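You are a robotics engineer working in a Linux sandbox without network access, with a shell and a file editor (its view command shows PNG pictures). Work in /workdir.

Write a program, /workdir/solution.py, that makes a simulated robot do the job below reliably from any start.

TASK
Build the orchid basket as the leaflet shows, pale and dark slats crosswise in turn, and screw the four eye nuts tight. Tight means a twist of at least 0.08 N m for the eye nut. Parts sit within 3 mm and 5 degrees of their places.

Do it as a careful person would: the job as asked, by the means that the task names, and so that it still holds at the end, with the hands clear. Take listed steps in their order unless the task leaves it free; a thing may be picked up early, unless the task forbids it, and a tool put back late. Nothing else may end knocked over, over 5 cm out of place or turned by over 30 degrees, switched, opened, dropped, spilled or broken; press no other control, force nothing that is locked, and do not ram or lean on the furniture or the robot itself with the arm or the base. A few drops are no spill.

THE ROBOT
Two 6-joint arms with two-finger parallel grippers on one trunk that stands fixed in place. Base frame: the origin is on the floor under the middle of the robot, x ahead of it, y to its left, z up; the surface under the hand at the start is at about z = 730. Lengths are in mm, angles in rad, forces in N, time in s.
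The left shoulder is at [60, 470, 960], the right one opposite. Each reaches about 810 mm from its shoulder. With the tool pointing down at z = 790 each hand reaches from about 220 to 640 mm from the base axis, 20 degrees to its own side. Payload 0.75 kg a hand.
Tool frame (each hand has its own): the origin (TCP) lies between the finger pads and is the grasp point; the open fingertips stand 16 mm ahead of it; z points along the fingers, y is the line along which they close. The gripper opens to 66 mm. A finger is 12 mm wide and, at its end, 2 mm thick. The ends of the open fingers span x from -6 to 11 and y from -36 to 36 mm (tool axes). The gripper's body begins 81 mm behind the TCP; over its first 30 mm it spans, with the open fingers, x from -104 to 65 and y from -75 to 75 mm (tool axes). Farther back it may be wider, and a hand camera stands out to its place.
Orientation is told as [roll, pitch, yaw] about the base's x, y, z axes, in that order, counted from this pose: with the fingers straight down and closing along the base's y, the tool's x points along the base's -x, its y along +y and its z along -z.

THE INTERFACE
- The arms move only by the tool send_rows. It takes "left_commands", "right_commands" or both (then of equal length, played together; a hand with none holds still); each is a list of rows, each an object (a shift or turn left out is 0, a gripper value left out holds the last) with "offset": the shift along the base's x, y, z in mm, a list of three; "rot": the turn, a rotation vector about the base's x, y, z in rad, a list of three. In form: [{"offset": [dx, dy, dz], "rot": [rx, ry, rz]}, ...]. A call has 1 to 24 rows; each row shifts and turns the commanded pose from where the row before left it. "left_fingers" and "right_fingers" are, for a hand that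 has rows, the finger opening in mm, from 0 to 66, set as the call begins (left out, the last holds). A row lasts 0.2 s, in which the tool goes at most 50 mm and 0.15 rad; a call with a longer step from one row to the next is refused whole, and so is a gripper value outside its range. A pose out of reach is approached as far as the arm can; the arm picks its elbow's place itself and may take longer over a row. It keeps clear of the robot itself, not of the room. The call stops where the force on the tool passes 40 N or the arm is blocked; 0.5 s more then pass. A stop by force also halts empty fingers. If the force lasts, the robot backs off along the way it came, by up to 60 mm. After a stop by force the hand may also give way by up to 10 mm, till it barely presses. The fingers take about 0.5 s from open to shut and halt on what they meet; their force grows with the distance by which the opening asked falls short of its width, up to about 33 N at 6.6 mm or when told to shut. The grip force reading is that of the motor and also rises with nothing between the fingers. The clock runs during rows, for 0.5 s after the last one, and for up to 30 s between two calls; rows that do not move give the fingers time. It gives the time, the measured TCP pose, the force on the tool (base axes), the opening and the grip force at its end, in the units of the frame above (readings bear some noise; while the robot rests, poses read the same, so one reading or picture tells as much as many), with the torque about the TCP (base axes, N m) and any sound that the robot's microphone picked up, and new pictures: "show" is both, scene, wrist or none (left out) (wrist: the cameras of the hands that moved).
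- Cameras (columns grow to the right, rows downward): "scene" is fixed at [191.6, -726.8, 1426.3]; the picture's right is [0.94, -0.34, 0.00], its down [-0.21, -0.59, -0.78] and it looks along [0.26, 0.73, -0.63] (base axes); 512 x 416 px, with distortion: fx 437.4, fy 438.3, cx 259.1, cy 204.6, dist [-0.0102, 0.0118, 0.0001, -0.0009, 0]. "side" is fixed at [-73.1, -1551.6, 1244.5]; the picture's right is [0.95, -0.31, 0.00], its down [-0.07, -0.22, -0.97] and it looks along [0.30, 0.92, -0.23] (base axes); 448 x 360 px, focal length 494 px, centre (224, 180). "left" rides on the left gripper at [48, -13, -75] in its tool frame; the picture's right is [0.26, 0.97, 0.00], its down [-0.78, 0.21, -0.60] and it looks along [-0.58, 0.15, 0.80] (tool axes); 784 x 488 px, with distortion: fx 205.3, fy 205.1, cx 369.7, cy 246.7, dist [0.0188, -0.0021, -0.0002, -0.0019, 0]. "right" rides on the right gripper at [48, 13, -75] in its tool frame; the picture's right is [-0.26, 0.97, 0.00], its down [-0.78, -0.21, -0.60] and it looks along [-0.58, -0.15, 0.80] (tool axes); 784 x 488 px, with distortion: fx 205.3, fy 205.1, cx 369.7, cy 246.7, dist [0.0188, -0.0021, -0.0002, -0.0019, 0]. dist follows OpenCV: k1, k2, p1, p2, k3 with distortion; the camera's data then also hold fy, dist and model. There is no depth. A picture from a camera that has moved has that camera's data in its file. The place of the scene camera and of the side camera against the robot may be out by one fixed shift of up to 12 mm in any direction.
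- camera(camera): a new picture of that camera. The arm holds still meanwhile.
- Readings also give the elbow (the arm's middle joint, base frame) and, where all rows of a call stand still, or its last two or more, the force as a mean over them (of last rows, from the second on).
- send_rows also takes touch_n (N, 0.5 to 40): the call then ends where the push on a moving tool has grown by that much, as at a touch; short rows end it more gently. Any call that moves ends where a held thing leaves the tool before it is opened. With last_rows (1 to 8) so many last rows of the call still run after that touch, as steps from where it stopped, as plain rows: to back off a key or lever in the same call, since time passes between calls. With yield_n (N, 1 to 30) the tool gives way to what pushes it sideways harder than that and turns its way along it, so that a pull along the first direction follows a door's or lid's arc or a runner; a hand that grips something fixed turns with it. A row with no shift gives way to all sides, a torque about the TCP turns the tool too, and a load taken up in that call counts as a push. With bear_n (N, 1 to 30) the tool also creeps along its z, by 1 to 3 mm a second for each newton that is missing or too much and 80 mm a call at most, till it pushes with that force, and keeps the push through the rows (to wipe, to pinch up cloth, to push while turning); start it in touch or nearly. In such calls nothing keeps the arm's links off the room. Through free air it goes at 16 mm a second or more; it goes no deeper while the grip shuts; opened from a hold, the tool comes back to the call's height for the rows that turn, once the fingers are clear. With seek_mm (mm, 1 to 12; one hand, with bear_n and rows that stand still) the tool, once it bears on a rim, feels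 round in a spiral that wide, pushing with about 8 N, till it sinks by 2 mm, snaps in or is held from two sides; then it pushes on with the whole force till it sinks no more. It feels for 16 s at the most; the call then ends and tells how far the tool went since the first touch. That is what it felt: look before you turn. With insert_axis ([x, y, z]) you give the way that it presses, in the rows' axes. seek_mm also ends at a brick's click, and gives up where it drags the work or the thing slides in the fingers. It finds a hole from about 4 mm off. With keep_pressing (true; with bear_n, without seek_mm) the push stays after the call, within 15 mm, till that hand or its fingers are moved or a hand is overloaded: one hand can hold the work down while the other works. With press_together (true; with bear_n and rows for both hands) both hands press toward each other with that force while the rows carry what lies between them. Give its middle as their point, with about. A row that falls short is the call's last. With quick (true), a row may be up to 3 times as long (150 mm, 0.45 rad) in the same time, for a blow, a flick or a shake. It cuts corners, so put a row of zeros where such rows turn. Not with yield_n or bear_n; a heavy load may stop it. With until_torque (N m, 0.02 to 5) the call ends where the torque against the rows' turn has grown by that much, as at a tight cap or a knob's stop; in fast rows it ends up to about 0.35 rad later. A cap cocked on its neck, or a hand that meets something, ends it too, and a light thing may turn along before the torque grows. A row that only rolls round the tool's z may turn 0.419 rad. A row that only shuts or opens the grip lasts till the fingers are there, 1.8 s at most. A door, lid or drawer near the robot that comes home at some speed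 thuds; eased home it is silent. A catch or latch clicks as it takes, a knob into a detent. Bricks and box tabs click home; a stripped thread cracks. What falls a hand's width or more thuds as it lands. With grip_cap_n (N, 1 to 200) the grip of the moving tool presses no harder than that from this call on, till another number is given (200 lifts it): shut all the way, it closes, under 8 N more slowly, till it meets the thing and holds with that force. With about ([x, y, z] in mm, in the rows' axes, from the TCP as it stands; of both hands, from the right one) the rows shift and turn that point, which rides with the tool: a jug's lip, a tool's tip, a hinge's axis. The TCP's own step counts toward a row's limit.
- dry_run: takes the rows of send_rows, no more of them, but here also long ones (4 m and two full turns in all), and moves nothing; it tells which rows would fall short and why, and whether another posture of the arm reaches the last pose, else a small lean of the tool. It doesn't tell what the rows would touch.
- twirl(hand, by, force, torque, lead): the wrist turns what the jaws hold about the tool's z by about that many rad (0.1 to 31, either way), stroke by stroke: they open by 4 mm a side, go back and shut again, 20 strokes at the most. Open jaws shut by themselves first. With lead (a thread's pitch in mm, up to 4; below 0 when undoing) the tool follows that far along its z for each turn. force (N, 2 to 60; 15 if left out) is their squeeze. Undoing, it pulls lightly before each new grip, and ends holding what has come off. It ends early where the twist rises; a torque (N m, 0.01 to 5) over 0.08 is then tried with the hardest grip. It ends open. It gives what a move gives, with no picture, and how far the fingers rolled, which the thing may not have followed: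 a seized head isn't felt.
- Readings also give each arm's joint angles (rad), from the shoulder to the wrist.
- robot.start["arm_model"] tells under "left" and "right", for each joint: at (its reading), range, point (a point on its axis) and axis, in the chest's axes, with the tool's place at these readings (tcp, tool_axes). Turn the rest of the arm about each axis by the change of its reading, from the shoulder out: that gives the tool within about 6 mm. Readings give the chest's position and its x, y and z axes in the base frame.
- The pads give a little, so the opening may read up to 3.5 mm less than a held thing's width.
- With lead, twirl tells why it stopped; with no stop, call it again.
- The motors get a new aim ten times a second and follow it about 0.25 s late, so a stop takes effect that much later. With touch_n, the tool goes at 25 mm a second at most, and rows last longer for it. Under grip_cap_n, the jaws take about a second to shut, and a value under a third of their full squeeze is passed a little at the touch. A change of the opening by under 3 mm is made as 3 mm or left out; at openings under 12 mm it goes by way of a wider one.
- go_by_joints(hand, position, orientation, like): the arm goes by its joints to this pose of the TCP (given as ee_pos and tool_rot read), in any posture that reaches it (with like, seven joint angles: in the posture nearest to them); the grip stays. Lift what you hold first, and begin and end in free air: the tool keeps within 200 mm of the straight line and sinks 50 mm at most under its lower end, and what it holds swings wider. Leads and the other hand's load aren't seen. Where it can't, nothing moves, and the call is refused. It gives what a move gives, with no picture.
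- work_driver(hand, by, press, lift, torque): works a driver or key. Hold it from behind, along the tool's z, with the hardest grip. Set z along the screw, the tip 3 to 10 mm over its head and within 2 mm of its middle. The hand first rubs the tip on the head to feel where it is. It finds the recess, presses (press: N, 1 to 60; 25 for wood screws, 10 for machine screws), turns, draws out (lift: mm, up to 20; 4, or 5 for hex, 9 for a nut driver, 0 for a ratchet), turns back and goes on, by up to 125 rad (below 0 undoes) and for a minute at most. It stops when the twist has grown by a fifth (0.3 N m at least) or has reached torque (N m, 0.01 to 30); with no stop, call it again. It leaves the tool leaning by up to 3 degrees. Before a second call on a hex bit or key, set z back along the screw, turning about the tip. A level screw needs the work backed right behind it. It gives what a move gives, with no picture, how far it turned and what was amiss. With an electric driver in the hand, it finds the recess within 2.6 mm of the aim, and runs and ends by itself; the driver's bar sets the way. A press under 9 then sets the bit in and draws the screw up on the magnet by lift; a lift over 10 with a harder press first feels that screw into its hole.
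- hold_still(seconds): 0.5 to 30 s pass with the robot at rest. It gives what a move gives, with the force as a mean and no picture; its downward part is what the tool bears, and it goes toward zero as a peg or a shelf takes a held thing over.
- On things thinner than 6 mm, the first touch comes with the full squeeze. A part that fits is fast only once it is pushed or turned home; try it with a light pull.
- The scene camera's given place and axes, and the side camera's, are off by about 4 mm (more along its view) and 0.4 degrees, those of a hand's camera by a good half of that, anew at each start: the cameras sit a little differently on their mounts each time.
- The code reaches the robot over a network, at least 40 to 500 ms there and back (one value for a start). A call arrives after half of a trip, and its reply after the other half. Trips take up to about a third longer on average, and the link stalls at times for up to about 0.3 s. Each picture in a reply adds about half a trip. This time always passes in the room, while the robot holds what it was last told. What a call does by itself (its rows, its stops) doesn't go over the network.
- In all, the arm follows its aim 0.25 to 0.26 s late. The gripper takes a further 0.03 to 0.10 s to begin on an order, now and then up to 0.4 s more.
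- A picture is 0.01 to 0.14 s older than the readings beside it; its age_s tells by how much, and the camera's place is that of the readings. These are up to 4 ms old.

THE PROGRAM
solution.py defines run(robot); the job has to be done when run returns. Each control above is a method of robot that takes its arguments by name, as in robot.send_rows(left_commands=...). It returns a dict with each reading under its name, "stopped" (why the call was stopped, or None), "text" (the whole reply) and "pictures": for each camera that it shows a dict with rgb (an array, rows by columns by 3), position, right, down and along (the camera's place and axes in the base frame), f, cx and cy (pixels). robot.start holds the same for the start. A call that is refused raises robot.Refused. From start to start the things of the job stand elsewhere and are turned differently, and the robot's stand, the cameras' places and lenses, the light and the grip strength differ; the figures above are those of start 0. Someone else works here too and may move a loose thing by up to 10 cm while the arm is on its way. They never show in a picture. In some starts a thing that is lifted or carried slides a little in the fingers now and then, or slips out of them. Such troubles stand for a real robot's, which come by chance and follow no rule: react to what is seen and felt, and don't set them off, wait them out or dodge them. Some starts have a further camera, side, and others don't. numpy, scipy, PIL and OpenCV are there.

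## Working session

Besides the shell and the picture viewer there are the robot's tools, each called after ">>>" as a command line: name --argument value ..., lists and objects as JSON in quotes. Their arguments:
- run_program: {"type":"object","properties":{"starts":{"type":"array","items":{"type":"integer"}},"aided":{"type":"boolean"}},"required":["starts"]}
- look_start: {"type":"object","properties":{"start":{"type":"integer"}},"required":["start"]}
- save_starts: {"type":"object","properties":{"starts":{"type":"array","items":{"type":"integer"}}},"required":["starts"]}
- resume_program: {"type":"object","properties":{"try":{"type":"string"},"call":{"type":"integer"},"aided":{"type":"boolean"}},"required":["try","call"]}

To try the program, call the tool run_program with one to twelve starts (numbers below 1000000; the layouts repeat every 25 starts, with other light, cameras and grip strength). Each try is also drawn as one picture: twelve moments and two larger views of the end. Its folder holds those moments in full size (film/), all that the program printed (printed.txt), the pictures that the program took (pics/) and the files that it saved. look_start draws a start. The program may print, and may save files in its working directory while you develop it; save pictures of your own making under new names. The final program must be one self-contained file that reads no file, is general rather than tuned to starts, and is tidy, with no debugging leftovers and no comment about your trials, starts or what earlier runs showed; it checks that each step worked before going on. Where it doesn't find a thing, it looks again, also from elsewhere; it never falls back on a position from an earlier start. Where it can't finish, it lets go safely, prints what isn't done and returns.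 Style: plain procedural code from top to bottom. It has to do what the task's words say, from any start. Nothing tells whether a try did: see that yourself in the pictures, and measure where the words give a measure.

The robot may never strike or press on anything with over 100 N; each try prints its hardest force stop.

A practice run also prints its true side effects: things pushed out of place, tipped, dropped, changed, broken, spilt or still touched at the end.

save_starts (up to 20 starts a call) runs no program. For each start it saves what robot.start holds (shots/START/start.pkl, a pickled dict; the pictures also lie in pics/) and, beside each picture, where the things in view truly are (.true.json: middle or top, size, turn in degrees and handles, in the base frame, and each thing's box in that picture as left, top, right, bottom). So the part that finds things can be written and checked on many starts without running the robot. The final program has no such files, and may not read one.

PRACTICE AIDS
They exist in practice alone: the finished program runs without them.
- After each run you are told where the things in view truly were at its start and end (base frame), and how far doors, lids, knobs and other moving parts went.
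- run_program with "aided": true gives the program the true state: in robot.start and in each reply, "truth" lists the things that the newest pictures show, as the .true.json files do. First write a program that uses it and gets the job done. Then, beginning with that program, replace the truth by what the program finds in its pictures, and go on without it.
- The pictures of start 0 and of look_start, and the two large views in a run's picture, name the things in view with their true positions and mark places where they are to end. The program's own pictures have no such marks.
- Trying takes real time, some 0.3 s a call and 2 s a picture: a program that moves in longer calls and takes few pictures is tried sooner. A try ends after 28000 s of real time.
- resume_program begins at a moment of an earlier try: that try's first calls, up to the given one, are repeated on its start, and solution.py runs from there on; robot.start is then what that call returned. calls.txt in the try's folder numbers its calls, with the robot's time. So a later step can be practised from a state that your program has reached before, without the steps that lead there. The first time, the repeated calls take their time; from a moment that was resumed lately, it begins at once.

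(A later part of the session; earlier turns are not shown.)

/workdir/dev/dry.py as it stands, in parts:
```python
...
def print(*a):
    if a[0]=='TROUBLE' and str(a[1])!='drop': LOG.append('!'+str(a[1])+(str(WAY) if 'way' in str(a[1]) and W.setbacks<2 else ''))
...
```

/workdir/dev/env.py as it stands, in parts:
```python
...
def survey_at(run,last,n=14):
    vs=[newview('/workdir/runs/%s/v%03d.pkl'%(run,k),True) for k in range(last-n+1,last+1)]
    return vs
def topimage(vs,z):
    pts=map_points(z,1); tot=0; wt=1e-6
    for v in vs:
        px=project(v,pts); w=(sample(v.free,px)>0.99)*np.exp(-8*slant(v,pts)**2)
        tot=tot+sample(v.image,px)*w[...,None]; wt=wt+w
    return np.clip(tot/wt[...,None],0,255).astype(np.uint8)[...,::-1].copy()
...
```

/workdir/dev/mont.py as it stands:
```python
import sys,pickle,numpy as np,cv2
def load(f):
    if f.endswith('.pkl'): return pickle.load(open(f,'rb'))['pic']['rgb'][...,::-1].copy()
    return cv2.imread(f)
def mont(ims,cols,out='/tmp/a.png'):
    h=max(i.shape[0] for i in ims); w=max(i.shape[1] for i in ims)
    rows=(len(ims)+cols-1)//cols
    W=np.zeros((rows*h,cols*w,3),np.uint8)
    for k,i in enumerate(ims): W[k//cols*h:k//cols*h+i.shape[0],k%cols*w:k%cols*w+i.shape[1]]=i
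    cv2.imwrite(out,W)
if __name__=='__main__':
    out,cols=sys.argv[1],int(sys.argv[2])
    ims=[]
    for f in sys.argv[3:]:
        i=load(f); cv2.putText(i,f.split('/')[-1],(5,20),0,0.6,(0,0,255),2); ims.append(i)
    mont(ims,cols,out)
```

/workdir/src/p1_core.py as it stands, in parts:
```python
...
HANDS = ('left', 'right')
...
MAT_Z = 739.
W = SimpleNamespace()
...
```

```bash
cd /workdir; cat src/p2_cal.py; cat dev/env.py
```

```text
# ---------------------------------------------------------------- pictures

MAT_COLOUR = np.float32([137, 160, 168.5])
FINGER_SECTIONS = ((16, -3, 9, 2), (-42, -12, 23, 30), (-54, -12, 26, 33), (-76, -12, 22, 29))


def balanced(hand, image):
    """The image without its camera's brightness and colour cast, as judged by the mat in all its pictures so far."""
    below = cv2.blur(image[:200, 170:570], (3, 3)).reshape(-1, 3)
    red, green, blue = below.T
    bluish = (red < 0.94 * green) & (green < 1.14 * blue) & (green > 0.5 * np.percentile(green, 80))
    if bluish.sum() > 10000:
        W.mat_colours[hand].append(np.median(below[bluish], 0))
    colours = np.array(W.mat_colours[hand] or [MAT_COLOUR])
    return image * MAT_COLOUR / (np.median(colours / colours[:, 1:2], 0) * np.median(colours[:, 1]))


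def make_view(hand, picture, joints):
    image = balanced(hand, cv2.GaussianBlur(picture['rgb'].astype(np.float32), (0, 0), 0.6))
    log = np.log(cv2.GaussianBlur(image, (0, 0), 0.6) + 4)
    red, yellow = log[..., 0] - log[..., 1], log[..., 1] - log[..., 2]
    u, _, vt = np.linalg.svd(np.array([picture['right'], picture['down'], picture['along']], float).T)
    told = shift(*picture['position'])
    told[:3, :3] = u @ vt
    view = SimpleNamespace(
        hand=hand, image=image, red=red, yellow=yellow, told=told, joints=joints,
        K=np.array([[picture['f'], 0, picture['cx']], [0, picture.get('fy', picture['f']), picture['cy']], [0, 0, 1]]),
        dist=np.array(picture.get('dist', np.zeros(5)), float))
    view.pose = camera_pose(view, W.errors[hand])
    view.free = 1. - finger_mask(view)
    return view


def finger_mask(view):
    """The black pixels where the fingers should be."""
    mask, half = np.zeros(view.red.shape, np.uint8), W.reply[view.hand + '_grip_width'] / 2
    for side in (-1, 1):
        points = [[x, side * (half + y), z] for z, *across, thickness in FINGER_SECTIONS for x in across for y in (0, thickness)]
        cv2.fillConvexPoly(mask, cv2.convexHull(project(view, apply(tool(view.hand), points)).astype(np.int32)), 1)
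    black = (view.image.max(2) < 120) & (np.abs(view.red) < 0.09) & (np.abs(view.yellow) < 0.14)
    black = cv2.morphologyEx(black.astype(np.uint8), cv2.MORPH_OPEN, np.ones((5, 5), np.uint8))
    return cv2.dilate(black * cv2.dilate(mask, np.ones((13, 13), np.uint8)), np.ones((9, 9), np.uint8)).astype(np.float32)


def camera_pose(view, errors):
    return correction(view.hand, view.joints, errors) @ view.told @ shift(*errors[9:12]) @ rot(*errors[12:15])


def project(view, points):
    p = apply(inv(view.pose), points)
    depth = np.maximum(p[..., 2], 1e-3)
    x, y = p[..., 0] / depth, p[..., 1] / depth
    k1, k2, p1, p2, k3 = view.dist
    r = np.minimum(x * x + y * y, 7)
    gain = 1 + r * (k1 + r * (k2 + r * k3))
    u = view.K[0, 0] * (x * gain + 2 * p1 * x * y + p2 * (r + 2 * x * x)) + view.K[0, 2]
    v = view.K[1, 1] * (y * gain + p1 * (r + 2 * y * y) + 2 * p2 * x * y) + view.K[1, 2]
    return np.clip(np.stack([u, v], -1), -9e3, 9e3)


def sample(image, pixels):
    """The image's values at these pixels, zero outside it."""
    count = pixels.size // 2
    flat = np.resize(pixels.astype(np.float32), (count // 256 + 1, 256, 2))
    values = cv2.remap(image, flat, None, cv2.INTER_LINEAR).reshape((-1,) + image.shape[2:])
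    return values[:count].reshape(pixels.shape[:-1] + image.shape[2:])


MAP_CORNER, MAP_SIZE = np.array([120., -560]), (620, 1240)


def map_points(z, cell=1.):
    x, y = np.meshgrid(np.arange(0, MAP_SIZE[0], cell), np.arange(0, MAP_SIZE[1], cell), indexing='ij')
    return np.stack([x + MAP_CORNER[0], y + MAP_CORNER[1], np.full(x.shape, z)], -1)


def slant(view, points):
    """Tangent of the angle between the plumb line and the camera's ray to each point."""
    ray = points - view.pose[:3, 3]
    return norm(ray[..., :2]) / -ray[..., 2]


def is_mat(view):
    return ((view.red < -0.07) & (view.red + view.yellow < -0.1) & (view.yellow > -0.22)).astype(np.float32)


# ---------------------------------------------------------------- calibration

def mat_texture(view, cell, margin):
    """The mat as seen from above, and where it is bare for this margin around."""
    points = map_points(MAT_Z, cell)
    pixels = project(view, points)
    seen = (sample(view.free, pixels) > 0.99) & (slant(view, points) < 1.3)
    if margin:
        bare = cv2.morphologyEx(sample(is_mat(view), pixels), cv2.MORPH_CLOSE, np.ones((3, 3), np.uint8)) > 0.5
        seen &= cv2.erode(bare.astype(np.uint8), np.ones((margin, margin), np.uint8)) > 0
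    grey = np.log(sample(view.image, pixels).sum(2) + 10)
    weight = seen.astype(np.float32)
    fine, coarse = (cv2.GaussianBlur(grey * weight, (0, 0), s) / (cv2.GaussianBlur(weight, (0, 0), s) + 1e-4)
                    for s in (1., 7.))
    return (fine - coarse) * weight, weight


def match_textures(first, second, half, reach):
    """Pairs of map cells that show the same patch."""
    (a, seen_a), (b, seen_b) = first, second
    both = cv2.blur(seen_a * seen_b, (2 * half + 1,) * 2)
    wide, pairs = half + reach, []
    for i in range(wide, a.shape[0] - wide, half):
        for j in range(wide, a.shape[1] - wide, half):
            if both[i, j] < 0.85:
                continue
            score = cv2.matchTemplate(b[i - wide:i + wide + 1, j - wide:j + wide + 1],
                                      a[i - half:i + half + 1, j - half:j + half + 1], cv2.TM_CCORR_NORMED)
            _, best, _, (n, m) = cv2.minMaxLoc(score)
            if best > 0.55 and 0 < m < 2 * reach and 0 < n < 2 * reach:
                peak = [0.5 * (s[0] - s[2]) / (s[0] - 2 * s[1] + s[2] - 1e-9)
                        for s in (score[m - 1:m + 2, n], score[m, n - 1:n + 2])]
                pairs.append([[i, j], [i + m - reach + peak[0], j + n - reach + peak[1]]])
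    return np.array(pairs, float).reshape(-1, 2, 2)


def calibrate(views):
    """Fits both arms' errors so that all views show the mat in the same place; gives the misfit."""
    spread = np.tile([0.012] * 3 + [0.05] * 3 + [5.] * 3 + [2.5] * 3 + [0.005] * 3, 2)
    for cell, half, reach, margin, mixed in ((2, 14, 22, 0, False), (2, 10, 8, 3, False), (2, 12, 14, 3, True),
                                             (1, 14, 4, 9, True)):
        textures = [mat_texture(view, cell, margin) for view in views]
        owners, rays = [], []
        for i, first in enumerate(views):
            for j, second in enumerate(views[:i]):
                if mixed or first.hand == second.hand:
                    pairs = match_textures(textures[i], textures[j], half, reach)
                    points = np.dstack([pairs * cell + MAP_CORNER, np.full((len(pairs), 2), MAT_Z)])
                    rays.append(np.stack([apply(inv(first.pose), points[:, 0]), apply(inv(second.pose), points[:, 1])], 1))
                    owners += [(i, j)] * len(pairs)
        if len(owners) < 60:
            return np.inf
        rays, owners = np.concatenate(rays), np.array(owners)

        def misfit(x, scale):
            errors = dict(zip(HANDS, (x * spread).reshape(2, -1)))
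            poses = np.array([camera_pose(view, errors[view.hand]) for view in views])[owners]
            ways, eyes = np.einsum('nkij,nkj->nki', poses[..., :3, :3], rays), poses[..., :3, 3]
            spots = eyes[..., :2] + ways[..., :2] * (MAT_Z - eyes[..., 2:]) / ways[..., 2:]
            gaps = (spots[:, 0] - spots[:, 1]).ravel() / scale
            return np.r_[np.sign(gaps) * np.sqrt(np.log1p(gaps ** 2)), x]

        x = np.concatenate([W.errors[hand] for hand in HANDS]) / spread
        for scale in (cell * reach / 4, cell * reach / 10):
            x = least_squares(misfit, x, args=(scale,), max_nfev=15).x
        W.errors = dict(zip(HANDS, (x * spread).reshape(2, -1)))
        for view in views:
            view.pose = camera_pose(view, W.errors[view.hand])
        left = np.median(np.abs(misfit(x, 1.)[:-30]))
        print('cal', len(rays), left)  #D
    return left
import glob,pickle,json,time,sys,os
for _f in sorted(glob.glob(os.environ.get('SRC','/workdir/src')+'/p*.py')): exec(compile(open(_f).read(),_f,'exec'))
np.set_printoptions(precision=2,suppress=True,linewidth=200)
sys.path.insert(0,'/workdir/dev')
from mont import mont
def reset():
    W.errors={h:np.zeros(15) for h in HANDS}; W.cast={h:(0,0) for h in HANDS}; W.mat_colours={h:[] for h in HANDS}; W.base=None; W.turns={}
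reset()
def oldview(f):
    d=pickle.load(open(f,"rb")); W.reply=d['st']; return make_view(d['h'],d['pic'],read_joints(d['h']))
def bgr(v): return np.clip(v.image[...,::-1],0,255).astype(np.uint8).copy()
_cols={}
def newview(f,cal=False):
    d=pickle.load(open(f,"rb")); W.reply=d['st']; d['pic']['rgb']=cv2.imdecode(d['pic']['rgb'],1)
    if cal: W.errors=d['errors']
    for k,v in d.get('state',{}).items(): setattr(W,k,v)
    if 'mat_colours' not in d.get('state',{}) and 'balanced' in globals():
        r=os.path.dirname(f)
        if r not in _cols:
            W.mat_colours={h:[] for h in HANDS}
            fs=sorted(glob.glob(r+'/v*.pkl'))
            for g in fs[:14]+fs[14:200:8]:
                e=pickle.load(open(g,'rb')); balanced(e['h'],cv2.imdecode(e['pic']['rgb'],1).astype(np.float32))
            _cols[r]=W.mat_colours
        W.mat_colours={h:list(_cols[r][h]) for h in HANDS}
    v=make_view(d['h'],d['pic'],read_joints(d['h'])); v.st=d['st']; return v
def surveyviews(run,n=14):
    reset(); 
    if os.path.exists(run+'/err.pkl'): W.errors=pickle.load(open(run+'/err.pkl','rb'))
    else: W.errors=pickle.load(open(sorted(glob.glob(run+'/v*.pkl'))[n],'rb'))['errors']
    return [newview(f) for f in sorted(glob.glob(run+'/v*.pkl'))[:n]]
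def draw(v,blocks=(),others=(),nuts=(),k=2):
    im=cv2.resize(bgr(v),None,fx=k,fy=k,interpolation=cv2.INTER_CUBIC)
    f=lambda p:(int((p[0]+.5)*k),int((p[1]+.5)*k))
    if blocks:
        e=visible_edges(v,list(blocks),list(others))
        if len(e.points):
            q,o,th,off=seek_edges(v,e,np.eye(4),2)
            for p,t,d in zip(project(v,e.points),th,off): cv2.circle(im,f(p),1,(0,255,0) if t and abs(d)<.5 else (0,255,255) if t and abs(d)<1 else (0,0,255),-1)
    for T in nuts:
        b=nut_beads()
        for p in project(v,apply(T,b[:,:3])): cv2.circle(im,f(p),1,(255,0,0),-1)
    return im
def survey_at(run,last,n=14):
    vs=[newview('/workdir/runs/%s/v%03d.pkl'%(run,k),True) for k in range(last-n+1,last+1)]
    return vs
def topimage(vs,z):
    pts=map_points(z,1); tot=0; wt=1e-6
    for v in vs:
        px=project(v,pts); w=(sample(v.free,px)>0.99)*np.exp(-8*slant(v,pts)**2)
        tot=tot+sample(v.image,px)*w[...,None]; wt=wt+w
    return np.clip(tot/wt[...,None],0,255).astype(np.uint8)[...,::-1].copy()
def find_things(vs): find_slats(vs); find_nuts(vs)
```

```bash
cd /workdir; cat src/p3_see.py
```

```text
# ---------------------------------------------------------------- the parts

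MAT = np.array([167., 428])
SLAT = np.array([90., 8, 7])
HOLE, HOLE_RADIUS, PIN_TOP, ROD_TOP = 72., 3., 22., 119.
TIE = np.array([6., 64, 3])
COLLAR_RADIUS, COLLAR_HEIGHT, RING_CENTRE, RING_RADIUS, RING_WIRE = 8.1, 10., 21., 10.5, 2.9
NUT = np.array([RING_RADIUS + RING_WIRE, COLLAR_RADIUS, (RING_CENTRE + RING_RADIUS + RING_WIRE) / 2])
NUT_DROOP = np.arctan2(COLLAR_RADIUS - RING_WIRE, RING_CENTRE + RING_RADIUS - COLLAR_HEIGHT)


def block(kind, pose, half=SLAT, holes=True):
    return SimpleNamespace(kind=kind, pose=pose, half=half, holes=holes)


def moved(T, blocks):
    return [block(b.kind, T @ b.pose, b.half, b.holes) for b in blocks]


BASE = ([block('dark', shift(0, y, 7), holes=False) for y in (-HOLE, HOLE)]
        + [block('dark', shift(x, 0, TIE[2]), TIE, False) for x in (-48, 48)])
LAYERS = [[block('pale', lying(x, 0, 21, np.pi / 2)) for x in (-24, 24)]] + [
    [block('dark', shift(0, side, 21 + 14 * n)) if n % 2 else block('pale', lying(side, 0, 21 + 14 * n, np.pi / 2))
     for side in (-HOLE, HOLE)] for n in range(7)]
SEATS = sum(LAYERS, [])
RODS = np.array([[x, y, 0] for x in (-HOLE, HOLE) for y in (-HOLE, HOLE)])


def nut_beads():
    """The eye nut as balls (x, y, z, radius): origin under its collar, ring in the x-z plane."""
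    a = np.linspace(0, 2 * np.pi, 40, endpoint=False)
    c, s, one = np.cos(a), np.sin(a), np.ones(40)
    ring = np.c_[RING_RADIUS * c, 0 * c, RING_CENTRE + RING_RADIUS * s, RING_WIRE * one]
    rims = [np.c_[(COLLAR_RADIUS - 1.5) * c, (COLLAR_RADIUS - 1.5) * s, z * one, 1.5 * one]
            for z in (1.5, COLLAR_HEIGHT - 1.5)]
    core = np.c_[(COLLAR_RADIUS - 4.5) * c, (COLLAR_RADIUS - 4.5) * s, COLLAR_HEIGHT / 2 * one, 4.5 * one][::3]
    return np.concatenate([ring, core] + rims)


def nut_lying(x, y, yaw):
    """The collar's open end is at x, y; the ring lies toward yaw."""
    return (lying(x, y, MAT_Z + COLLAR_RADIUS * np.cos(NUT_DROOP) + COLLAR_HEIGHT * np.sin(NUT_DROOP), yaw)
            @ rot(y=np.pi / 2 + NUT_DROOP) @ rot(z=np.pi / 2))


def standing(nut_pose):
    return nut_pose[2, 2] > 0.9


def on_side(slat_pose):
    return abs(slat_pose[2, 1]) > abs(slat_pose[2, 2])


def resting(thing):
    """The pose in which the thing would rest on the bare mat where it is."""
    T = thing.pose
    if thing.kind == 'nut':
        return T
    quarters = round(np.arctan2(T[2, 1], T[2, 2]) / (np.pi / 2))
    height = 0 if thing.kind == 'base' else SLAT[2 - quarters % 2]
    return lying(T[0, 3], T[1, 3], MAT_Z + height, yaw_of(T)) @ rot(x=quarters * np.pi / 2)


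def is_propped(thing):
    """Tells whether a thing lies or leans on others."""
    ends = [[x, y, 0] for x in (-SLAT[0], SLAT[0]) for y in ((-HOLE, HOLE) if thing.kind == 'base' else (0,))]
    return ((apply(thing.pose, ends) - apply(resting(thing), ends))[:, 2].max() > 5
            or norm(turn_of(inv(resting(thing)) @ thing.pose)) > 0.25)


def base_thing():
    return SimpleNamespace(kind='base', pose=W.base)


def basket():
    return moved(W.base, BASE + W.built)


def loose_slats(but=None):
    return [block(t.kind, t.pose) for t in W.things if t.kind != 'nut' and t is not but]


def loose_nuts(but=None):
    return [block('nut', t.pose @ shift(z=NUT[2]), NUT) for t in W.things if t.kind == 'nut' and t is not but]


# ---------------------------------------------------------------- fitting parts to pictures

def share_of(view, kind):
    """How far each pixel has the colour of this kind of thing, from 0 to 1."""
    def ramp(value, low, high):
        return np.clip((value - low) / (high - low), 0, 1)

    dark = ramp(view.red - 0.75 * view.yellow, 0.02, 0.1) * ramp(view.red, 0.05, 0.13)
    brass = ramp(view.yellow - 1.6 * view.red, 0.15, 0.27) * ramp(view.yellow, 0.12, 0.42) * ramp(view.image[..., 2], 165, 135)
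    pale = ramp(view.yellow, 0.13, 0.21) * (1 - dark) * (1 - brass)
    return {'dark': dark, 'nut': brass, 'pale': pale}[kind]


def cast_rays(eye, ways, blocks):
    """For each ray the kind of the first block that it meets, and after how many times its length."""
    nearest, kinds = np.full(len(ways), np.inf), np.full(len(ways), 'none')
    for b in blocks:
        start, local = apply(inv(b.pose), eye), ways @ b.pose[:3, :3] + 1e-12
        one, other = (-b.half - start) / local, (b.half - start) / local
        enter, leave = np.minimum(one, other).max(1), np.maximum(one, other).min(1)
        hit = (enter < leave) & (enter > 0) & (enter < nearest)
        nearest[hit], kinds[hit] = enter[hit], b.kind
    return kinds, nearest


def outline(b, eye):
    """Points on the block's edges as seen from the eye: where, the edge's way, a way into the block, and the sort.

    Sort 0 is the outline, 1 the rim of a hole, 2 the crease between the top and a side."""
    seen_from, found = apply(inv(b.pose), eye), []
    upward = np.abs(b.pose[2, :3]).argmax()
    for axis in range(3):
        i, j = (axis + 1) % 3, (axis + 2) % 3
        along = np.linspace(2.5 - b.half[axis], b.half[axis] - 2.5, max(2, int(b.half[axis] / 2.5)) + 2 * (axis == 1))
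        for si, sj in ((-1, -1), (-1, 1), (1, -1), (1, 1)):
            faces = int(si * seen_from[i] > b.half[i]) + int(sj * seen_from[j] > b.half[j])
            rows = np.zeros((len(along), 10))
            rows[:, [i, j, 3 + axis, 6 + i, 6 + j]] = si * b.half[i], sj * b.half[j], 1, -si, -sj
            rows[:, axis] = along
            if faces == 1:
                found.append(rows)
            elif faces == 2 and axis != upward:
                other = i + j - upward
                rows[:, [6 + upward, 9]] = 0, 2
                if (abs(seen_from[other]) - b.half[other]) > 0.25 * abs(seen_from[upward]):
                    found.append(rows)
    if b.holes:
        a = np.arange(16) * np.pi / 8
        out, face = np.c_[np.cos(a), np.sin(a), 0 * a], np.sign(seen_from[2]) * b.half[2]
        found += [np.c_[out * HOLE_RADIUS + [x, 0, face], -out[:, 1], out[:, 0], 0 * a, out, 1 + 0 * a] for x in (-HOLE, HOLE)]
    rows = np.concatenate(found)
    return apply(b.pose, rows[:, :3]), rows[:, 3:6] @ b.pose[:3, :3].T, rows[:, 6:9] @ b.pose[:3, :3].T, rows[:, 9]


def visible_edges(view, blocks, others):
    """Edge points of the blocks that the picture should show, each with the colour mix that drops across it."""
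    eye = view.pose[:3, 3]
    outlines = [outline(b, eye) for b in blocks]
    points, along, inward, sort = (np.concatenate(x) for x in zip(*outlines))
    kinds = np.concatenate([[b.kind] * len(o[0]) for b, o in zip(blocks, outlines)])
    pixels, ray = project(view, points), points - eye
    out = np.cross(along, ray)
    out *= (-np.sign((out * inward).sum(1)) / (norm(out) + 1e-9))[:, None]
    out /= (norm(project(view, points + 0.1 * out) - pixels) * 10 + 1e-9)[:, None]
    height, width = view.free.shape
    good = ((sample(view.free, pixels) > 0.99) & (norm(ray) < 430) & (ray @ view.pose[:3, 2] > 15)
            & (np.abs(pixels - [width / 2, height / 2]) < [width / 2 - 5, height / 2 - 5]).all(1))
    points, along, sort, kinds, ray, out = (x[good] for x in (points, along, sort, kinds, ray, out))
    scene = blocks + others
    good = cast_rays(eye, ray, scene)[1] > 1 - 1 / norm(ray)
    inner, near, far = (cast_rays(eye, ray + step * out, scene)[0] for step in (-2.5, 0.5, 2.5))
    good &= (inner == kinds) & (near == far) & ((near == kinds) == (sort > 0)) | (sort == 1)
    mixes = np.array([[1, 0, -0.8], [1, 0, 0], [0, -0.5, -0.5], [0, 1, 0]])
    mix = mixes[np.select([sort == 1, sort == 2, kinds == 'dark', near == 'dark'], [0, 1, 2, 3], 0)]
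    return SimpleNamespace(points=points[good], along=along[good], out=out[good], mix=mix[good],
                           hole=sort[good] == 1, crease=sort[good] == 2)


def seek_edges(view, edges, motion, reach):
    """Looks across each outline point, moved so, for the real edge; gives it, the way out, and whether it is there."""
    points = apply(motion, edges.points)
    pixels = project(view, points)
    along = project(view, points + 0.2 * edges.along) - pixels
    along /= norm(along)[:, None] + 1e-9
    out = np.c_[-along[:, 1], along[:, 0]]
    out *= np.sign(((project(view, points + edges.out) - pixels) * out).sum(1))[:, None]
    steps = np.arange(-reach - 2, reach + 2.1, 0.5)
    line = pixels[:, None] + steps[:, None] * out[:, None]
    sideways = (along * ~edges.hole[:, None])[:, None]
    profile = (sum(sample(view.image, line + k * sideways) for k in (-1.5, 0, 1.5)) / 3 * edges.mix[:, None]).sum(2)
    drop, steps = profile[:, :-4] - profile[:, 4:], steps[2:-2]
    peak = (drop[:, 1:-1] >= drop[:, :-2]) & (drop[:, 1:-1] >= drop[:, 2:])
    k = (drop[:, 1:-1] * peak * np.exp(-0.8 * (steps[1:-1] / reach) ** 2)).argmax(1) + 1
    before, top, after = (drop[np.arange(len(k)), k + d] for d in (-1, 0, 1))
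    offset = steps[k] + np.clip(0.25 * (before - after) / np.minimum(before - 2 * top + after, -1e-6), -0.5, 0.5)
    found = pixels + out * offset[:, None]
    there = (top > 7) & (top >= before) & (top >= after) & (sample(view.free, found + 2 * out) > 0.5)
    return found, out, there, offset


def nudged(T, x, axes, centre=(0, 0, 0)):
    """T shifted by x[:3] and turned about this point of it by x[3:], both along these axes."""
    frame = axes.copy()
    frame[:3, 3] = apply(T, centre)
    return frame @ shift(*x[:3]) @ rot(*x[3:]) @ inv(frame) @ T


ON_MAT = np.array([20, 20, 0.1, 0.001, 0.001, 0.2])
ASLANT = np.array([20, 20, 15, 0.03, 0.2, 0.2])
ANYHOW = np.array([20, 20, 15, 0.2, 0.2, 0.2])
NEAR, FAR = (8, 5, 3, 2, 2), (16, 12, 8, 5, 3, 2, 2)
UNSEEN = 0.45


def fit_blocks(views, T, blocks, others, spread=ON_MAT, reaches=NEAR, axes=np.eye(4)):
    """Moves the blocks as one from pose T onto the pictures' edges, as far as they are free along these axes.

    Gives the pose and the shares of the outline and of the holes' rims that are met; hidden holes count as half met."""
    x = np.zeros(6)
    for step, reach in enumerate(reaches):
        now = nudged(T, x * spread, axes)
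        if step in (0, len(reaches) - 2):
            drawn, all_edges = now, [(view, visible_edges(view, moved(now, blocks), others)) for view in views]
        data, hits, holes = [], [], []
        for view, edges in all_edges:
            if len(edges.points):
                found, out, there, offset = seek_edges(view, edges, now @ inv(drawn), reach)
                hits += list((there & (np.abs(offset) < 1))[~edges.crease])
                holes += list((there & (np.abs(offset) < 1.3))[edges.hole])
                there &= ~(edges.hole | edges.crease) | (reach <= 5)
                data.append((view, apply(inv(drawn), edges.points[there]), found[there], out[there]))
        if sum(len(d[1]) for d in data) < 12:
            return T, 0., 0.
        scale = max(0.5, reach / 4)

        def misfit(x):
            pose = nudged(T, x * spread, axes)
            gaps = np.concatenate([((project(view, apply(pose, points)) - found) * out).sum(1)
                                   for view, points, found, out in data]) / scale
            return np.r_[np.sign(gaps) * np.sqrt(np.log1p(gaps ** 2)), x]

        x = least_squares(misfit, x, max_nfev=8).x
    return nudged(T, x * spread, axes), np.mean(hits), np.mean(holes) if len(holes) > 5 else UNSEEN


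def fit_basket_around(views, T, pivot, others, spread):
    """The best fit of the basket from poses around T, shifted and turned about the pivot."""
    guesses = [shift(*pivot) @ lying(x, y, 0, turn) @ shift(*-pivot) @ T
               for x, y, turn in product((0, -14, 14), (0, -14, 14), (0, -0.12, 0.12))]
    return max((fit_blocks(views, guess, BASE + W.built, others, spread) for guess in guesses), key=lambda fit: fit[1])


def fit_slat_near(view, guesses, kind, others, spread, axes=np.eye(4)):
    """The best fit of a slat from these poses, by its outline and its holes; the earlier poses are the likelier."""
    fits = []
    for guess in guesses:
        fits.append(fit_blocks([view], guess, [block(kind, shift())], others, spread, NEAR, axes))
        if min(fits[-1][1:]) > 0.7:
            break
    print('  fits', np.array([f[1:] for f in fits]).ravel())  #D
    return fits[np.argmax([met + holes - 0.015 * n for n, (_, met, holes) in enumerate(fits)])]


def nut_patch(view, T, others, size=30):
    """The rays around a nut at T that nothing hides and no other nut meets, and how much brass each shows."""
    eye, centre = view.pose[:3, 3], apply(T, [0, 0, 20])
    ahead = (centre - eye) / norm(centre - eye)
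    across = np.cross(ahead, view.pose[:3, 1])
    across /= norm(across)
    a, b = (g.reshape(-1, 1) for g in np.meshgrid(*[np.arange(-size, size + 0.1, size / 30)] * 2))
    points = (centre + a * across + b * np.cross(ahead, across))[np.hypot(a, b)[:, 0] <= size]
    pixels, ways = project(view, points), points - eye
    kinds, depth = cast_rays(eye, ways, others)
    clear = (sample(view.free, pixels) > 0.99) & (depth > 1) & (kinds != 'nut') & (ahead @ view.pose[:3, 2] > 0.2)
    return eye, (ways / norm(ways)[:, None])[clear], sample(share_of(view, 'nut'), pixels)[clear]


def nut_cover(T, eye, ways, blur):
    """How far a nut at T covers each ray."""
    beads = nut_beads()
    centres = apply(T, beads[:, :3]) - eye
    gap = (np.sqrt(np.maximum((centres ** 2).sum(1) - (ways @ centres.T) ** 2, 0)) - beads[:, 3]).min(1)
    return 0.5 - 0.5 * np.tanh(gap / blur)


def fit_nut(patches, T, spread, blurs=(2., 0.7), axes=np.eye(4)):
    """Moves a nut from pose T onto the brass, as far as it is free along these axes; gives the pose and their overlap."""
    brass = np.concatenate([patch[2] for patch in patches])
    if brass.sum() < 30:
        return T, 0.

    def pose(x):
        return nudged(T, x * spread, axes, (0, 0, 18))

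    def cover(x, blur):
        return np.concatenate([nut_cover(pose(x), eye, ways, blur) for eye, ways, _ in patches])

    x = np.zeros(6)
    for blur in blurs:
        x = least_squares(lambda x: np.r_[cover(x, blur) - brass, x], x, max_nfev=8).x
    drawn = cover(x, blurs[-1])
    return pose(x), np.minimum(drawn, brass).sum() / np.maximum(drawn, brass).sum()


NUT_ON_MAT = np.array([10, 10, 0.3, 0.01, 0.01, 1.])


def find_nut(views, x, y, others):
    """The pose of a nut that lies or stands near x, y, and how well it fits."""
    spot = np.array([x, y, MAT_Z + 8])
    patches = [nut_patch(view, shift(x, y, MAT_Z - 8), others, 36) for view in sorted(views, key=lambda v: norm(v.pose[:3, 3] - spot))]
    patches = [patch for patch in patches if len(patch[1]) > 1400][:3]
    if not patches:
        return shift(*spot), 0.
    rough = [(eye, ways[::5], brass[::5]) for eye, ways, brass in patches]
    yaws = np.arange(6) * np.pi / 3
    guesses = [nut_lying(x - 19 * np.cos(a), y - 19 * np.sin(a), a) for a in yaws] + [lying(x, y, MAT_Z, a) for a in yaws[:3]]
    best = max((fit_nut(rough, T, NUT_ON_MAT, (3., 1.)) for T in guesses), key=lambda fit: fit[1])
    return fit_nut(patches, best[0], NUT_ON_MAT, (0.7,))


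def find_nut_on(views, rod):
    """The pose of a nut on this rod, and how well it fits."""
    T = W.base @ shift(*RODS[rod][:2], ROD_TOP - 4.5)
    patches = [patch for patch in (nut_patch(view, T, [], 24) for view in nearest_views(views, T, 3)) if len(patch[1]) > 1000]
    if not patches:
        return T, 0.
    spread = np.array([1, 1, 4, 0.02, 0.02, 1])
    rough = [(eye, ways[::4], brass[::4]) for eye, ways, brass in patches]
    best = max((fit_nut(rough, T @ rot(z=yaw), spread, (3., 1.)) for yaw in np.arange(4) * np.pi / 4), key=lambda fit: fit[1])
    return fit_nut(patches, T @ rot(z=yaw_of(inv(T) @ best[0])), spread)


# ---------------------------------------------------------------- finding parts

def top_view(views, kind, top, bottom, hidden_by=()):
    """A map, in cells of 2 mm, of where this colour fills the heights from bottom to top."""
    total, weights = 0, 0.01
    upper, lower = map_points(top, 2), map_points(bottom, 2)
    for view in views:
        share, high, low = share_of(view, kind), project(view, upper), project(view, lower)
        weight = (sample(view.free, high) * sample(view.free, low) > 0.99) * np.exp(-2 * slant(view, upper) ** 2)
        seen = weight > 0.02
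        weight[seen] *= cast_rays(view.pose[:3, 3], upper[seen] - view.pose[:3, 3], hidden_by)[1] > 1
        total, weights = total + np.minimum(sample(share, high), sample(share, low)) * weight * seen, weights + weight * seen
    return (total / weights).astype(np.float32)


def matches(chart, blocks, least):
    """Places (x, y, yaw) where the map shows these blocks' footprint, best first."""
    cells = np.moveaxis(np.mgrid[-130:131:2, -130:131:2, :1][..., 0], 0, -1)
    best, turned = np.zeros(chart.shape), np.zeros(chart.shape)
    for yaw in np.arange(90) * np.pi / 90:
        gap = np.min([(np.abs(apply(inv(rot(z=yaw) @ b.pose), cells))[..., :2] - b.half[:2]).max(-1) for b in blocks], 0)
        inside, around = gap < -1, (gap > 1.5) & (gap < 6)
        score = cv2.filter2D(chart, -1, (inside / inside.sum() - around / around.sum()).astype(np.float32))
        turned[score > best] = yaw
        best = np.maximum(best, score)
    peaks = np.argwhere((best > least) & (best == cv2.dilate(best, np.ones((7, 7)))))
    return [(*(2 * p + MAP_CORNER), turned[tuple(p)]) for p in sorted(peaks, key=lambda p: -best[tuple(p)])]


def nearest_views(views, T, count=5):
    def worth(view):
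        points = apply(T, [[-80, 0, 0], [0, 0, 0], [80, 0, 0]])
        return (sample(view.free, project(view, points)) / norm(points - view.pose[:3, 3]) ** 2).sum()
    return sorted(views, key=worth)[-count:]


def overlaps(T, blocks):
    """Tells whether most of a slat at T lies within these blocks."""
    points = apply(T, np.outer(np.linspace(-85, 85, 18), [1, 0, 0]))
    inside = sum((np.abs(apply(inv(b.pose), points)) < b.half + 3).all(1) for b in blocks)
    return np.mean(inside > 0) > 0.15


def find_basket(views):
    """Sets W.base from the topmost whole layer's footprint, or from where the basket was."""
    level = BASE + W.built[:len(W.built) // 2 * 2]
    top = max(b.pose[2, 3] for b in level)
    level = BASE if top < 10 else [b for b in level if b.pose[2, 3] == top]
    chart = top_view(views, level[0].kind, MAT_Z + top + 6, MAT_Z + top - 5)
    former = 0 if W.base is None else yaw_of(W.base)
    guesses = [lying(x, y, MAT_Z, former + wrap(yaw - former, np.pi)) for x, y, yaw in matches(chart, level, 0.1)[:6]]
    if W.base is not None:
        guesses.append(resting(base_thing()))
    met = 0
    for spread in (ON_MAT, ANYHOW)[:1 if W.built else 2]:
        if guesses and met < 0.8:
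            T = max((fit_blocks(nearest_views(views, T), T, BASE + W.built, [], spread, FAR) for T in guesses), key=lambda fit: fit[1])[0]
            T, met, _ = fit_basket_around(nearest_views(views, T), T, T[:3, 3], [], spread)
            print('basket', T[:3, 3], T[2, :3], met)  #D
    if met < 0.7 - 0.01 * len(W.built):
        raise Trouble('the base is not to be seen')
    W.base = T
    if not is_propped(base_thing()):
        W.base = resting(base_thing())


def find_slat(views, kind, T):
    """A slat that lies about so, flat or on its side, on the mat or on other things, with a score for its fit."""
    views, others, found = nearest_views(views, T), basket() + loose_slats(), []
    slat, axes = [block(kind, shift())], rot(z=yaw_of(T))
    flat = lying(*T[:2, 3], MAT_Z + SLAT[2], yaw_of(T))
    leaning = [(shift(z=3) @ flat @ rot(x=roll), ASLANT, NEAR) for roll in (-0.6, 0.6)]
    for guess, spread, reaches in [(flat, ON_MAT, NEAR[1:]), (T, ASLANT, FAR[1:])] + leaning:
        pose, met, holes = fit_blocks(views, guess, slat, others, spread, reaches, axes)
        if holes < 0.25:
            (pose, met, _), holes = fit_blocks(views, shift(z=1) @ pose @ rot(x=np.pi / 2), slat, others, spread, NEAR[1:], axes), UNSEEN
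        found.append(SimpleNamespace(kind=kind, pose=pose, score=met + holes - 0.15 * bool(found)))
        if met + holes > 1.6:
            break
    slat = max(found, key=lambda thing: thing.score)
    print(kind, slat.pose[:3, 3], round(yaw_of(slat.pose), 2), slat.pose[2, :3], np.array([t.score for t in found]))  #D
    if not is_propped(slat):
        slat.pose = resting(slat)
    return slat


def stray_slat(views, kind):
    """A rough pose for a slat of this kind, from the colour that no known part accounts for."""
    known = [block(b.kind, b.pose, b.half + 2) for b in basket() + loose_slats()]
    points = np.stack([map_points(MAT_Z + z, 5) for z in range(8, 135, 6)], 2)
    colours = [sample(share_of(view, kind) * view.free, project(view, points)) > 0.5 for view in views]
    chosen = (sum(colours) > 1) & (np.abs(apply(inv(W.mat), points))[..., :2] < MAT + 30).all(-1)
    points, votes = points[chosen], 0
    for view, coloured in zip(views, colours):
        eye, seen = view.pose[:3, 3], sample(view.free, project(view, points)) > 0.99
        kinds, depth = cast_rays(eye, points - eye, known)
        votes = votes + (seen & (depth > 1) & (slant(view, points) < 1.5)) * np.where(coloured[chosen], kinds != kind, -2)
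    points = points[votes > 1]
    if len(points) < 20:
        return None
    pairs = points[np.random.default_rng(0).integers(len(points), size=(400, 2))]
    near = [norm(np.cross(points - a, b - a)) < 10 * norm(b - a) for a, b in pairs if 40 < norm(b - a) < 190]
    points = points[max(near, key=np.sum, default=slice(None))]
    way = np.linalg.svd(points - points.mean(0), full_matrices=False)[2][0]
    middle = points.mean(0) + way * np.percentile((points - points.mean(0)) @ way, [2, 98]).mean()
    return lying(*middle, np.arctan2(way[1], way[0])) @ rot(y=-np.arcsin(way[2]))


def find_slats(views):
    """Sets W.things to the loose slats in these views."""
    W.things, built = [], basket()

    def admit(slat):
        rivals = [t for t in W.things if overlaps(slat.pose, [block(t.kind, t.pose)])]
        if slat.score > max([1] + [t.score for t in rivals]) and not overlaps(slat.pose, built):
            W.things = [t for t in W.things if not any(t is rival for rival in rivals)] + [slat]

    for kind in ('pale', 'dark'):
        chart = top_view(views, kind, MAT_Z + 13, MAT_Z + 2, built[4:])
        for x, y, yaw in matches(chart, [block(kind, shift())], 0.35):
            if not overlaps(lying(x, y, MAT_Z + SLAT[2], yaw), built + loose_slats()):
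                admit(find_slat(views, kind, lying(x, y, MAT_Z + 2 * SLAT[2], yaw)))
    for kind in ('pale', 'dark'):
        wanted = sum(seat.kind == kind for seat in SEATS[len(W.built):])
        for _ in range(wanted - sum(t.kind == kind and t.score > 1.1 for t in W.things)):
            T = stray_slat(views, kind)
            print('stray', T if T is None else np.r_[T[:3, 3], T[:3, 0]])  #D
            if T is not None:
                admit(find_slat(views, kind, T))
        surplus = sorted((t for t in W.things if t.kind == kind), key=lambda t: -t.score)[wanted:]
        W.things = [t for t in W.things if not any(t is other for other in surplus)]


def find_nuts(views):
    """Adds the loose nuts in these views to W.things, the plainest first."""
    chart, cells = top_view(views, 'nut', MAT_Z + 8, MAT_Z + 8, basket()[4:]), map_points(MAT_Z, 2)[..., :2]
    for _ in range(10):
        blurred = cv2.GaussianBlur(chart, (0, 0), 5)
        if blurred.max() < 0.15:
            break
        spot = cells.reshape(-1, 2)[blurred.argmax()]
        T, met = find_nut(views, *spot, basket() + loose_slats() + loose_nuts())
        print('nut', T[:3, 3], T[:3, 2], round(met, 2), blurred.max())  #D
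        if met > 0.4:
            W.things.append(SimpleNamespace(kind='nut', pose=T))
            spot = apply(T, [0, 0, NUT[2]])[:2]
        chart[norm(cells - spot) < 21] = 0


def find_mat(views):
    """Sets W.mat to the pose at which the mat's outline takes in the most of its colour."""
    points, total, weights = map_points(MAT_Z, 2), 0, 0.01
    for view in views:
        pixels = project(view, points)
        weight = (sample(view.free, pixels) > 0.99) * np.exp(-2 * slant(view, points) ** 2)
        total, weights = total + sample(is_mat(view), pixels) * weight, weights + weight
    cells, middles, best = points[total / weights > 0.5], np.arange(-200, 700), 0
    for yaw in np.arange(-0.2, 0.2, 0.004):
        turned, middle = apply(rot(z=-yaw), cells)[:, :2], []
        for row, half in zip(np.sort(turned, 0).T, MAT):
            counts = np.searchsorted(row, middles + half) - np.searchsorted(row, middles - half)
            middle.append(middles[counts.argmax()])
        count = (np.abs(turned - middle) < MAT).all(1).sum()
        if count > best:
            best, W.mat = count, rot(z=yaw) @ shift(*middle, MAT_Z)
    if best < 15000:
        raise Trouble('the mat is not to be seen')
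```

```bash
cd /workdir; for r in runs/031_start* runs/030_start*; do echo "$r: $(grep -h '^cal' $r/log.txt | head -4 | awk '{printf "%s %.2f | ", $2,$3}')  $(grep -h '^basket' $r/log.txt | head -1)"; done; head -30 runs/031_start76/log.txt
```

```text
runs/031_start76: 2379 1.38 | 390 0.35 | 257 0.58 | 1047 0.19 |   basket [538.67  85.31 738.65] [ 0. -0.  1.] 0.5576923076923077
runs/031_start77: 2083 1.24 | 665 0.29 | 625 0.28 | 3033 0.19 |   basket [488.63  35.82 739.05] [ 0. -0.  1.] 0.9636552440290758
runs/031_start78: 2343 1.33 | 684 0.38 | 664 0.45 | 3140 0.27 |   basket [498.85  33.47 739.  ] [-0. -0.  1.] 0.9575871819038643
runs/031_start79: 2507 1.20 | 561 0.37 | 393 0.36 | 2153 0.25 |   basket [389.84  27.27 738.76] [ 0. -0.  1.] 0.9723698193411264
runs/031_start80: 2186 1.36 | 742 0.33 | 596 0.30 | 3195 0.19 |   basket [532.02  34.4  739.12] [ 0. -0.  1.] 0.9736564805057956
runs/031_start81: 2393 1.26 | 678 0.30 | 708 0.32 | 2755 0.21 |   basket [441.36  82.93 738.96] [-0. -0.  1.] 0.9432773109243697
runs/031_start82: 2272 1.25 | 750 0.28 | 634 0.22 | 3194 0.18 |   basket [486.88  84.17 739.06] [ 0. -0.  1.] 0.970164609053498
runs/031_start83: 2192 1.22 | 724 0.30 | 499 0.27 | 2913 0.22 |   basket [490.07  26.43 739.1 ] [ 0. -0.  1.] 0.9522417153996101
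runs/031_start84: 2413 1.26 | 731 0.29 | 601 0.26 | 2881 0.19 |   basket [441.78  31.32 738.95] [-0. -0.  1.] 0.9777306468716861
runs/031_start85: 2331 1.26 | 774 0.31 | 666 0.27 | 2977 0.17 |   basket [477.8   34.41 739.27] [ 0. -0.  1.] 0.9678111587982833
runs/031_start86: 2314 1.24 | 707 0.27 | 700 0.33 | 2905 0.19 |   basket [495.25  74.59 739.13] [-0. -0.  1.] 0.9636898920510304
runs/031_start87: 2053 1.26 | 607 0.33 | 533 0.32 | 2868 0.23 |   basket [496.13 126.94 738.57] [ 0. -0.  1.] 0.9685863874345549
runs/030_start64: 2226 1.24 | 687 0.24 | 609 0.22 | 2727 0.17 |   basket [434.47  82.27 739.18] [ 0. -0.  1.] 0.9472016895459345
runs/030_start65: 2214 1.31 | 725 0.29 | 696 0.29 | 3343 0.17 |   basket [549.91  93.88 738.84] [ 0. -0.  1.] 0.9776119402985075
runs/030_start66: 2209 1.18 | 708 0.38 | 574 0.42 | 2799 0.28 |   basket [486.83 130.71 738.5 ] [ 0. -0.  1.] 0.9770594369134515
runs/030_start67: 2311 1.25 | 715 0.25 | 579 0.26 | 2618 0.20 |   basket [438.28  27.67 738.98] [ 0. -0.  1.] 0.9719222462203023
runs/030_start68: 2249 1.22 | 678 0.28 | 532 0.29 | 2367 0.24 |   basket [439.06  74.31 739.21] [ 0. -0.  1.] 0.9580712788259959
runs/030_start69: 2316 1.23 | 679 0.33 | 693 0.30 | 3096 0.16 |   basket [492.27  29.66 739.15] [ 0. -0.  1.] 0.9665271966527197
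runs/030_start70: 2350 1.23 | 732 0.27 | 726 0.36 | 2908 0.24 |   basket [488.07  33.97 738.91] [-0. -0.  1.] 0.9228362877997914
runs/030_start71: 2153 1.24 | 836 0.27 | 713 0.23 | 3264 0.19 |   basket [544.79  32.8  738.99] [ 0. -0.  1.] 0.9692307692307692
runs/030_start72: 2141 1.32 | 555 0.27 | 519 0.30 | 2296 0.20 |   basket [542.62  81.53 739.08] [ 0. -0.  1.] 0.9675052410901468
runs/030_start73: 2278 1.28 | 697 0.36 | 655 0.36 | 2781 0.25 |   basket [486.54  30.59 739.15] [ 0. -0.  1.] 0.9400196656833825
runs/030_start74: 2176 1.28 | 641 0.29 | 592 0.28 | 2642 0.22 |   basket [493.82  21.2  739.21] [ 0. -0.  1.] 0.9687814702920443
runs/030_start75: 2330 1.29 | 701 0.38 | 612 0.43 | 2943 0.23 |   basket [494.1   34.8  739.05] [-0.   -0.01  1.  ] 0.956386292834891
no way True [ 355.1  222.2 1071.9] [270. 440. 980.]
  go left [270. 440. 980.] [-0.14 -0.46  2.28  0.    1.32 -0.14] [ 1.5 -0.6  2.3]
no way True [343.3 -82.6 977.8] [ 270. -440.  980.]
  go right [ 270. -440.  980.] [ 0.14 -0.46  2.28  0.    1.32  0.14] [ 2.1 -0.3  1.3]
  go right [ 300. -110.  990.] [0.94 0.3  1.41 0.09 1.49 1.03] [-0.3  1.  -0.2]
[v001 call 5 t=15 cpu=0]
  go right [400. -60. 960.] [ 0.88  0.53  1.14  0.    1.32 -0.02] [ 1.1  0.6 -0.3]
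[v002 call 6 t=20 cpu=0]
  go right [ 480. -170.  960.] [ 0.66  0.38  1.41 -0.12  1.07  0.4 ] [0.4 0.8 0.5]
[v003 call 7 t=23 cpu=1]
  go right [ 400. -260.  970.] [ 0.51  0.14  1.69  0.1   1.27 -1.22] [-0.2  0.6  1.2]
[v004 call 9 t=30 cpu=1]
  go right [ 420. -330.  920.] [0.22 0.19 1.84 0.33 1.15 1.38] [ 0.6  0.7 -1.9]
[v005 call 11 t=39 cpu=1]
  go right [ 490. -400.  930.] [ 0.21  0.19  1.79 -0.12  0.93  0.47] [ 1.7  0.1 -2.2]
[v006 call 12 t=44 cpu=1]
  go right [ 330. -420.  960.] [ 0.18 -0.22  2.15  0.    1.21  0.18] [0.2 1.  1.5]
[v007 call 13 t=46 cpu=1]
  go right [ 270. -440.  980.] [ 0.14 -0.46  2.28  0.    1.32  0.14] [0.  3.3 1.1]
  go left [300. 110. 990.] [-0.94  0.3   1.41 -0.09  1.49 -1.03] [-0.4 -0.4 -0.1]
[v008 call 15 t=53 cpu=1]
  go left [400.  60. 960.] [-0.88  0.53  1.14 -0.    1.32  0.02] [ 1.  -1.  -0.1]
[v009 call 16 t=58 cpu=1]
  go left [480. 170. 960.] [-0.66  0.38  1.41  0.12  1.07 -0.4 ] [ 1.4 -2.1  2.1]
[v010 call 17 t=61 cpu=1]
  go left [400. 260. 970.] [-0.51  0.14  1.69 -0.1   1.27  1.22] [ 1.2 -0.9  1.9]
[v011 call 19 t=68 cpu=1]
  go left [420. 330. 920.] [-0.22  0.19  1.84 -0.33  1.15 -1.38] [ 1.8 -1.6 -1.4]
[v012 call 21 t=76 cpu=1]
  go left [490. 400. 930.] [-0.21  0.19  1.79  0.12  0.93 -0.47] [ 0.  -1.  -3.6]
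```

```bash
cd /workdir; cat > /tmp/t76.py <<'E'
exec(open('/workdir/dev/env.py').read())
vs=survey_at('031_start76',28)
W.built=[]
for h in HANDS: print(h,W.errors[h]*np.r_[[57.3]*6,[1]*6,[57.3]*3])
im=topimage(vs,MAT_Z)
ims=[]
for h in HANDS:
    ims.append(topimage([v for v in vs if v.hand==h],MAT_Z))
cv2.imwrite('/tmp/a.png',np.vstack(ims))
E
python3 /tmp/t76.py
```

```text
left [-0.19  0.23  0.13  2.19  0.91  0.28  0.    0.    1.35 -0.06  0.57 -4.96  0.01  0.17  0.2 ]
right [0. 0. 0. 0. 0. 0. 0. 0. 0. 0. 0. 0. 0. 0. 0.]
```

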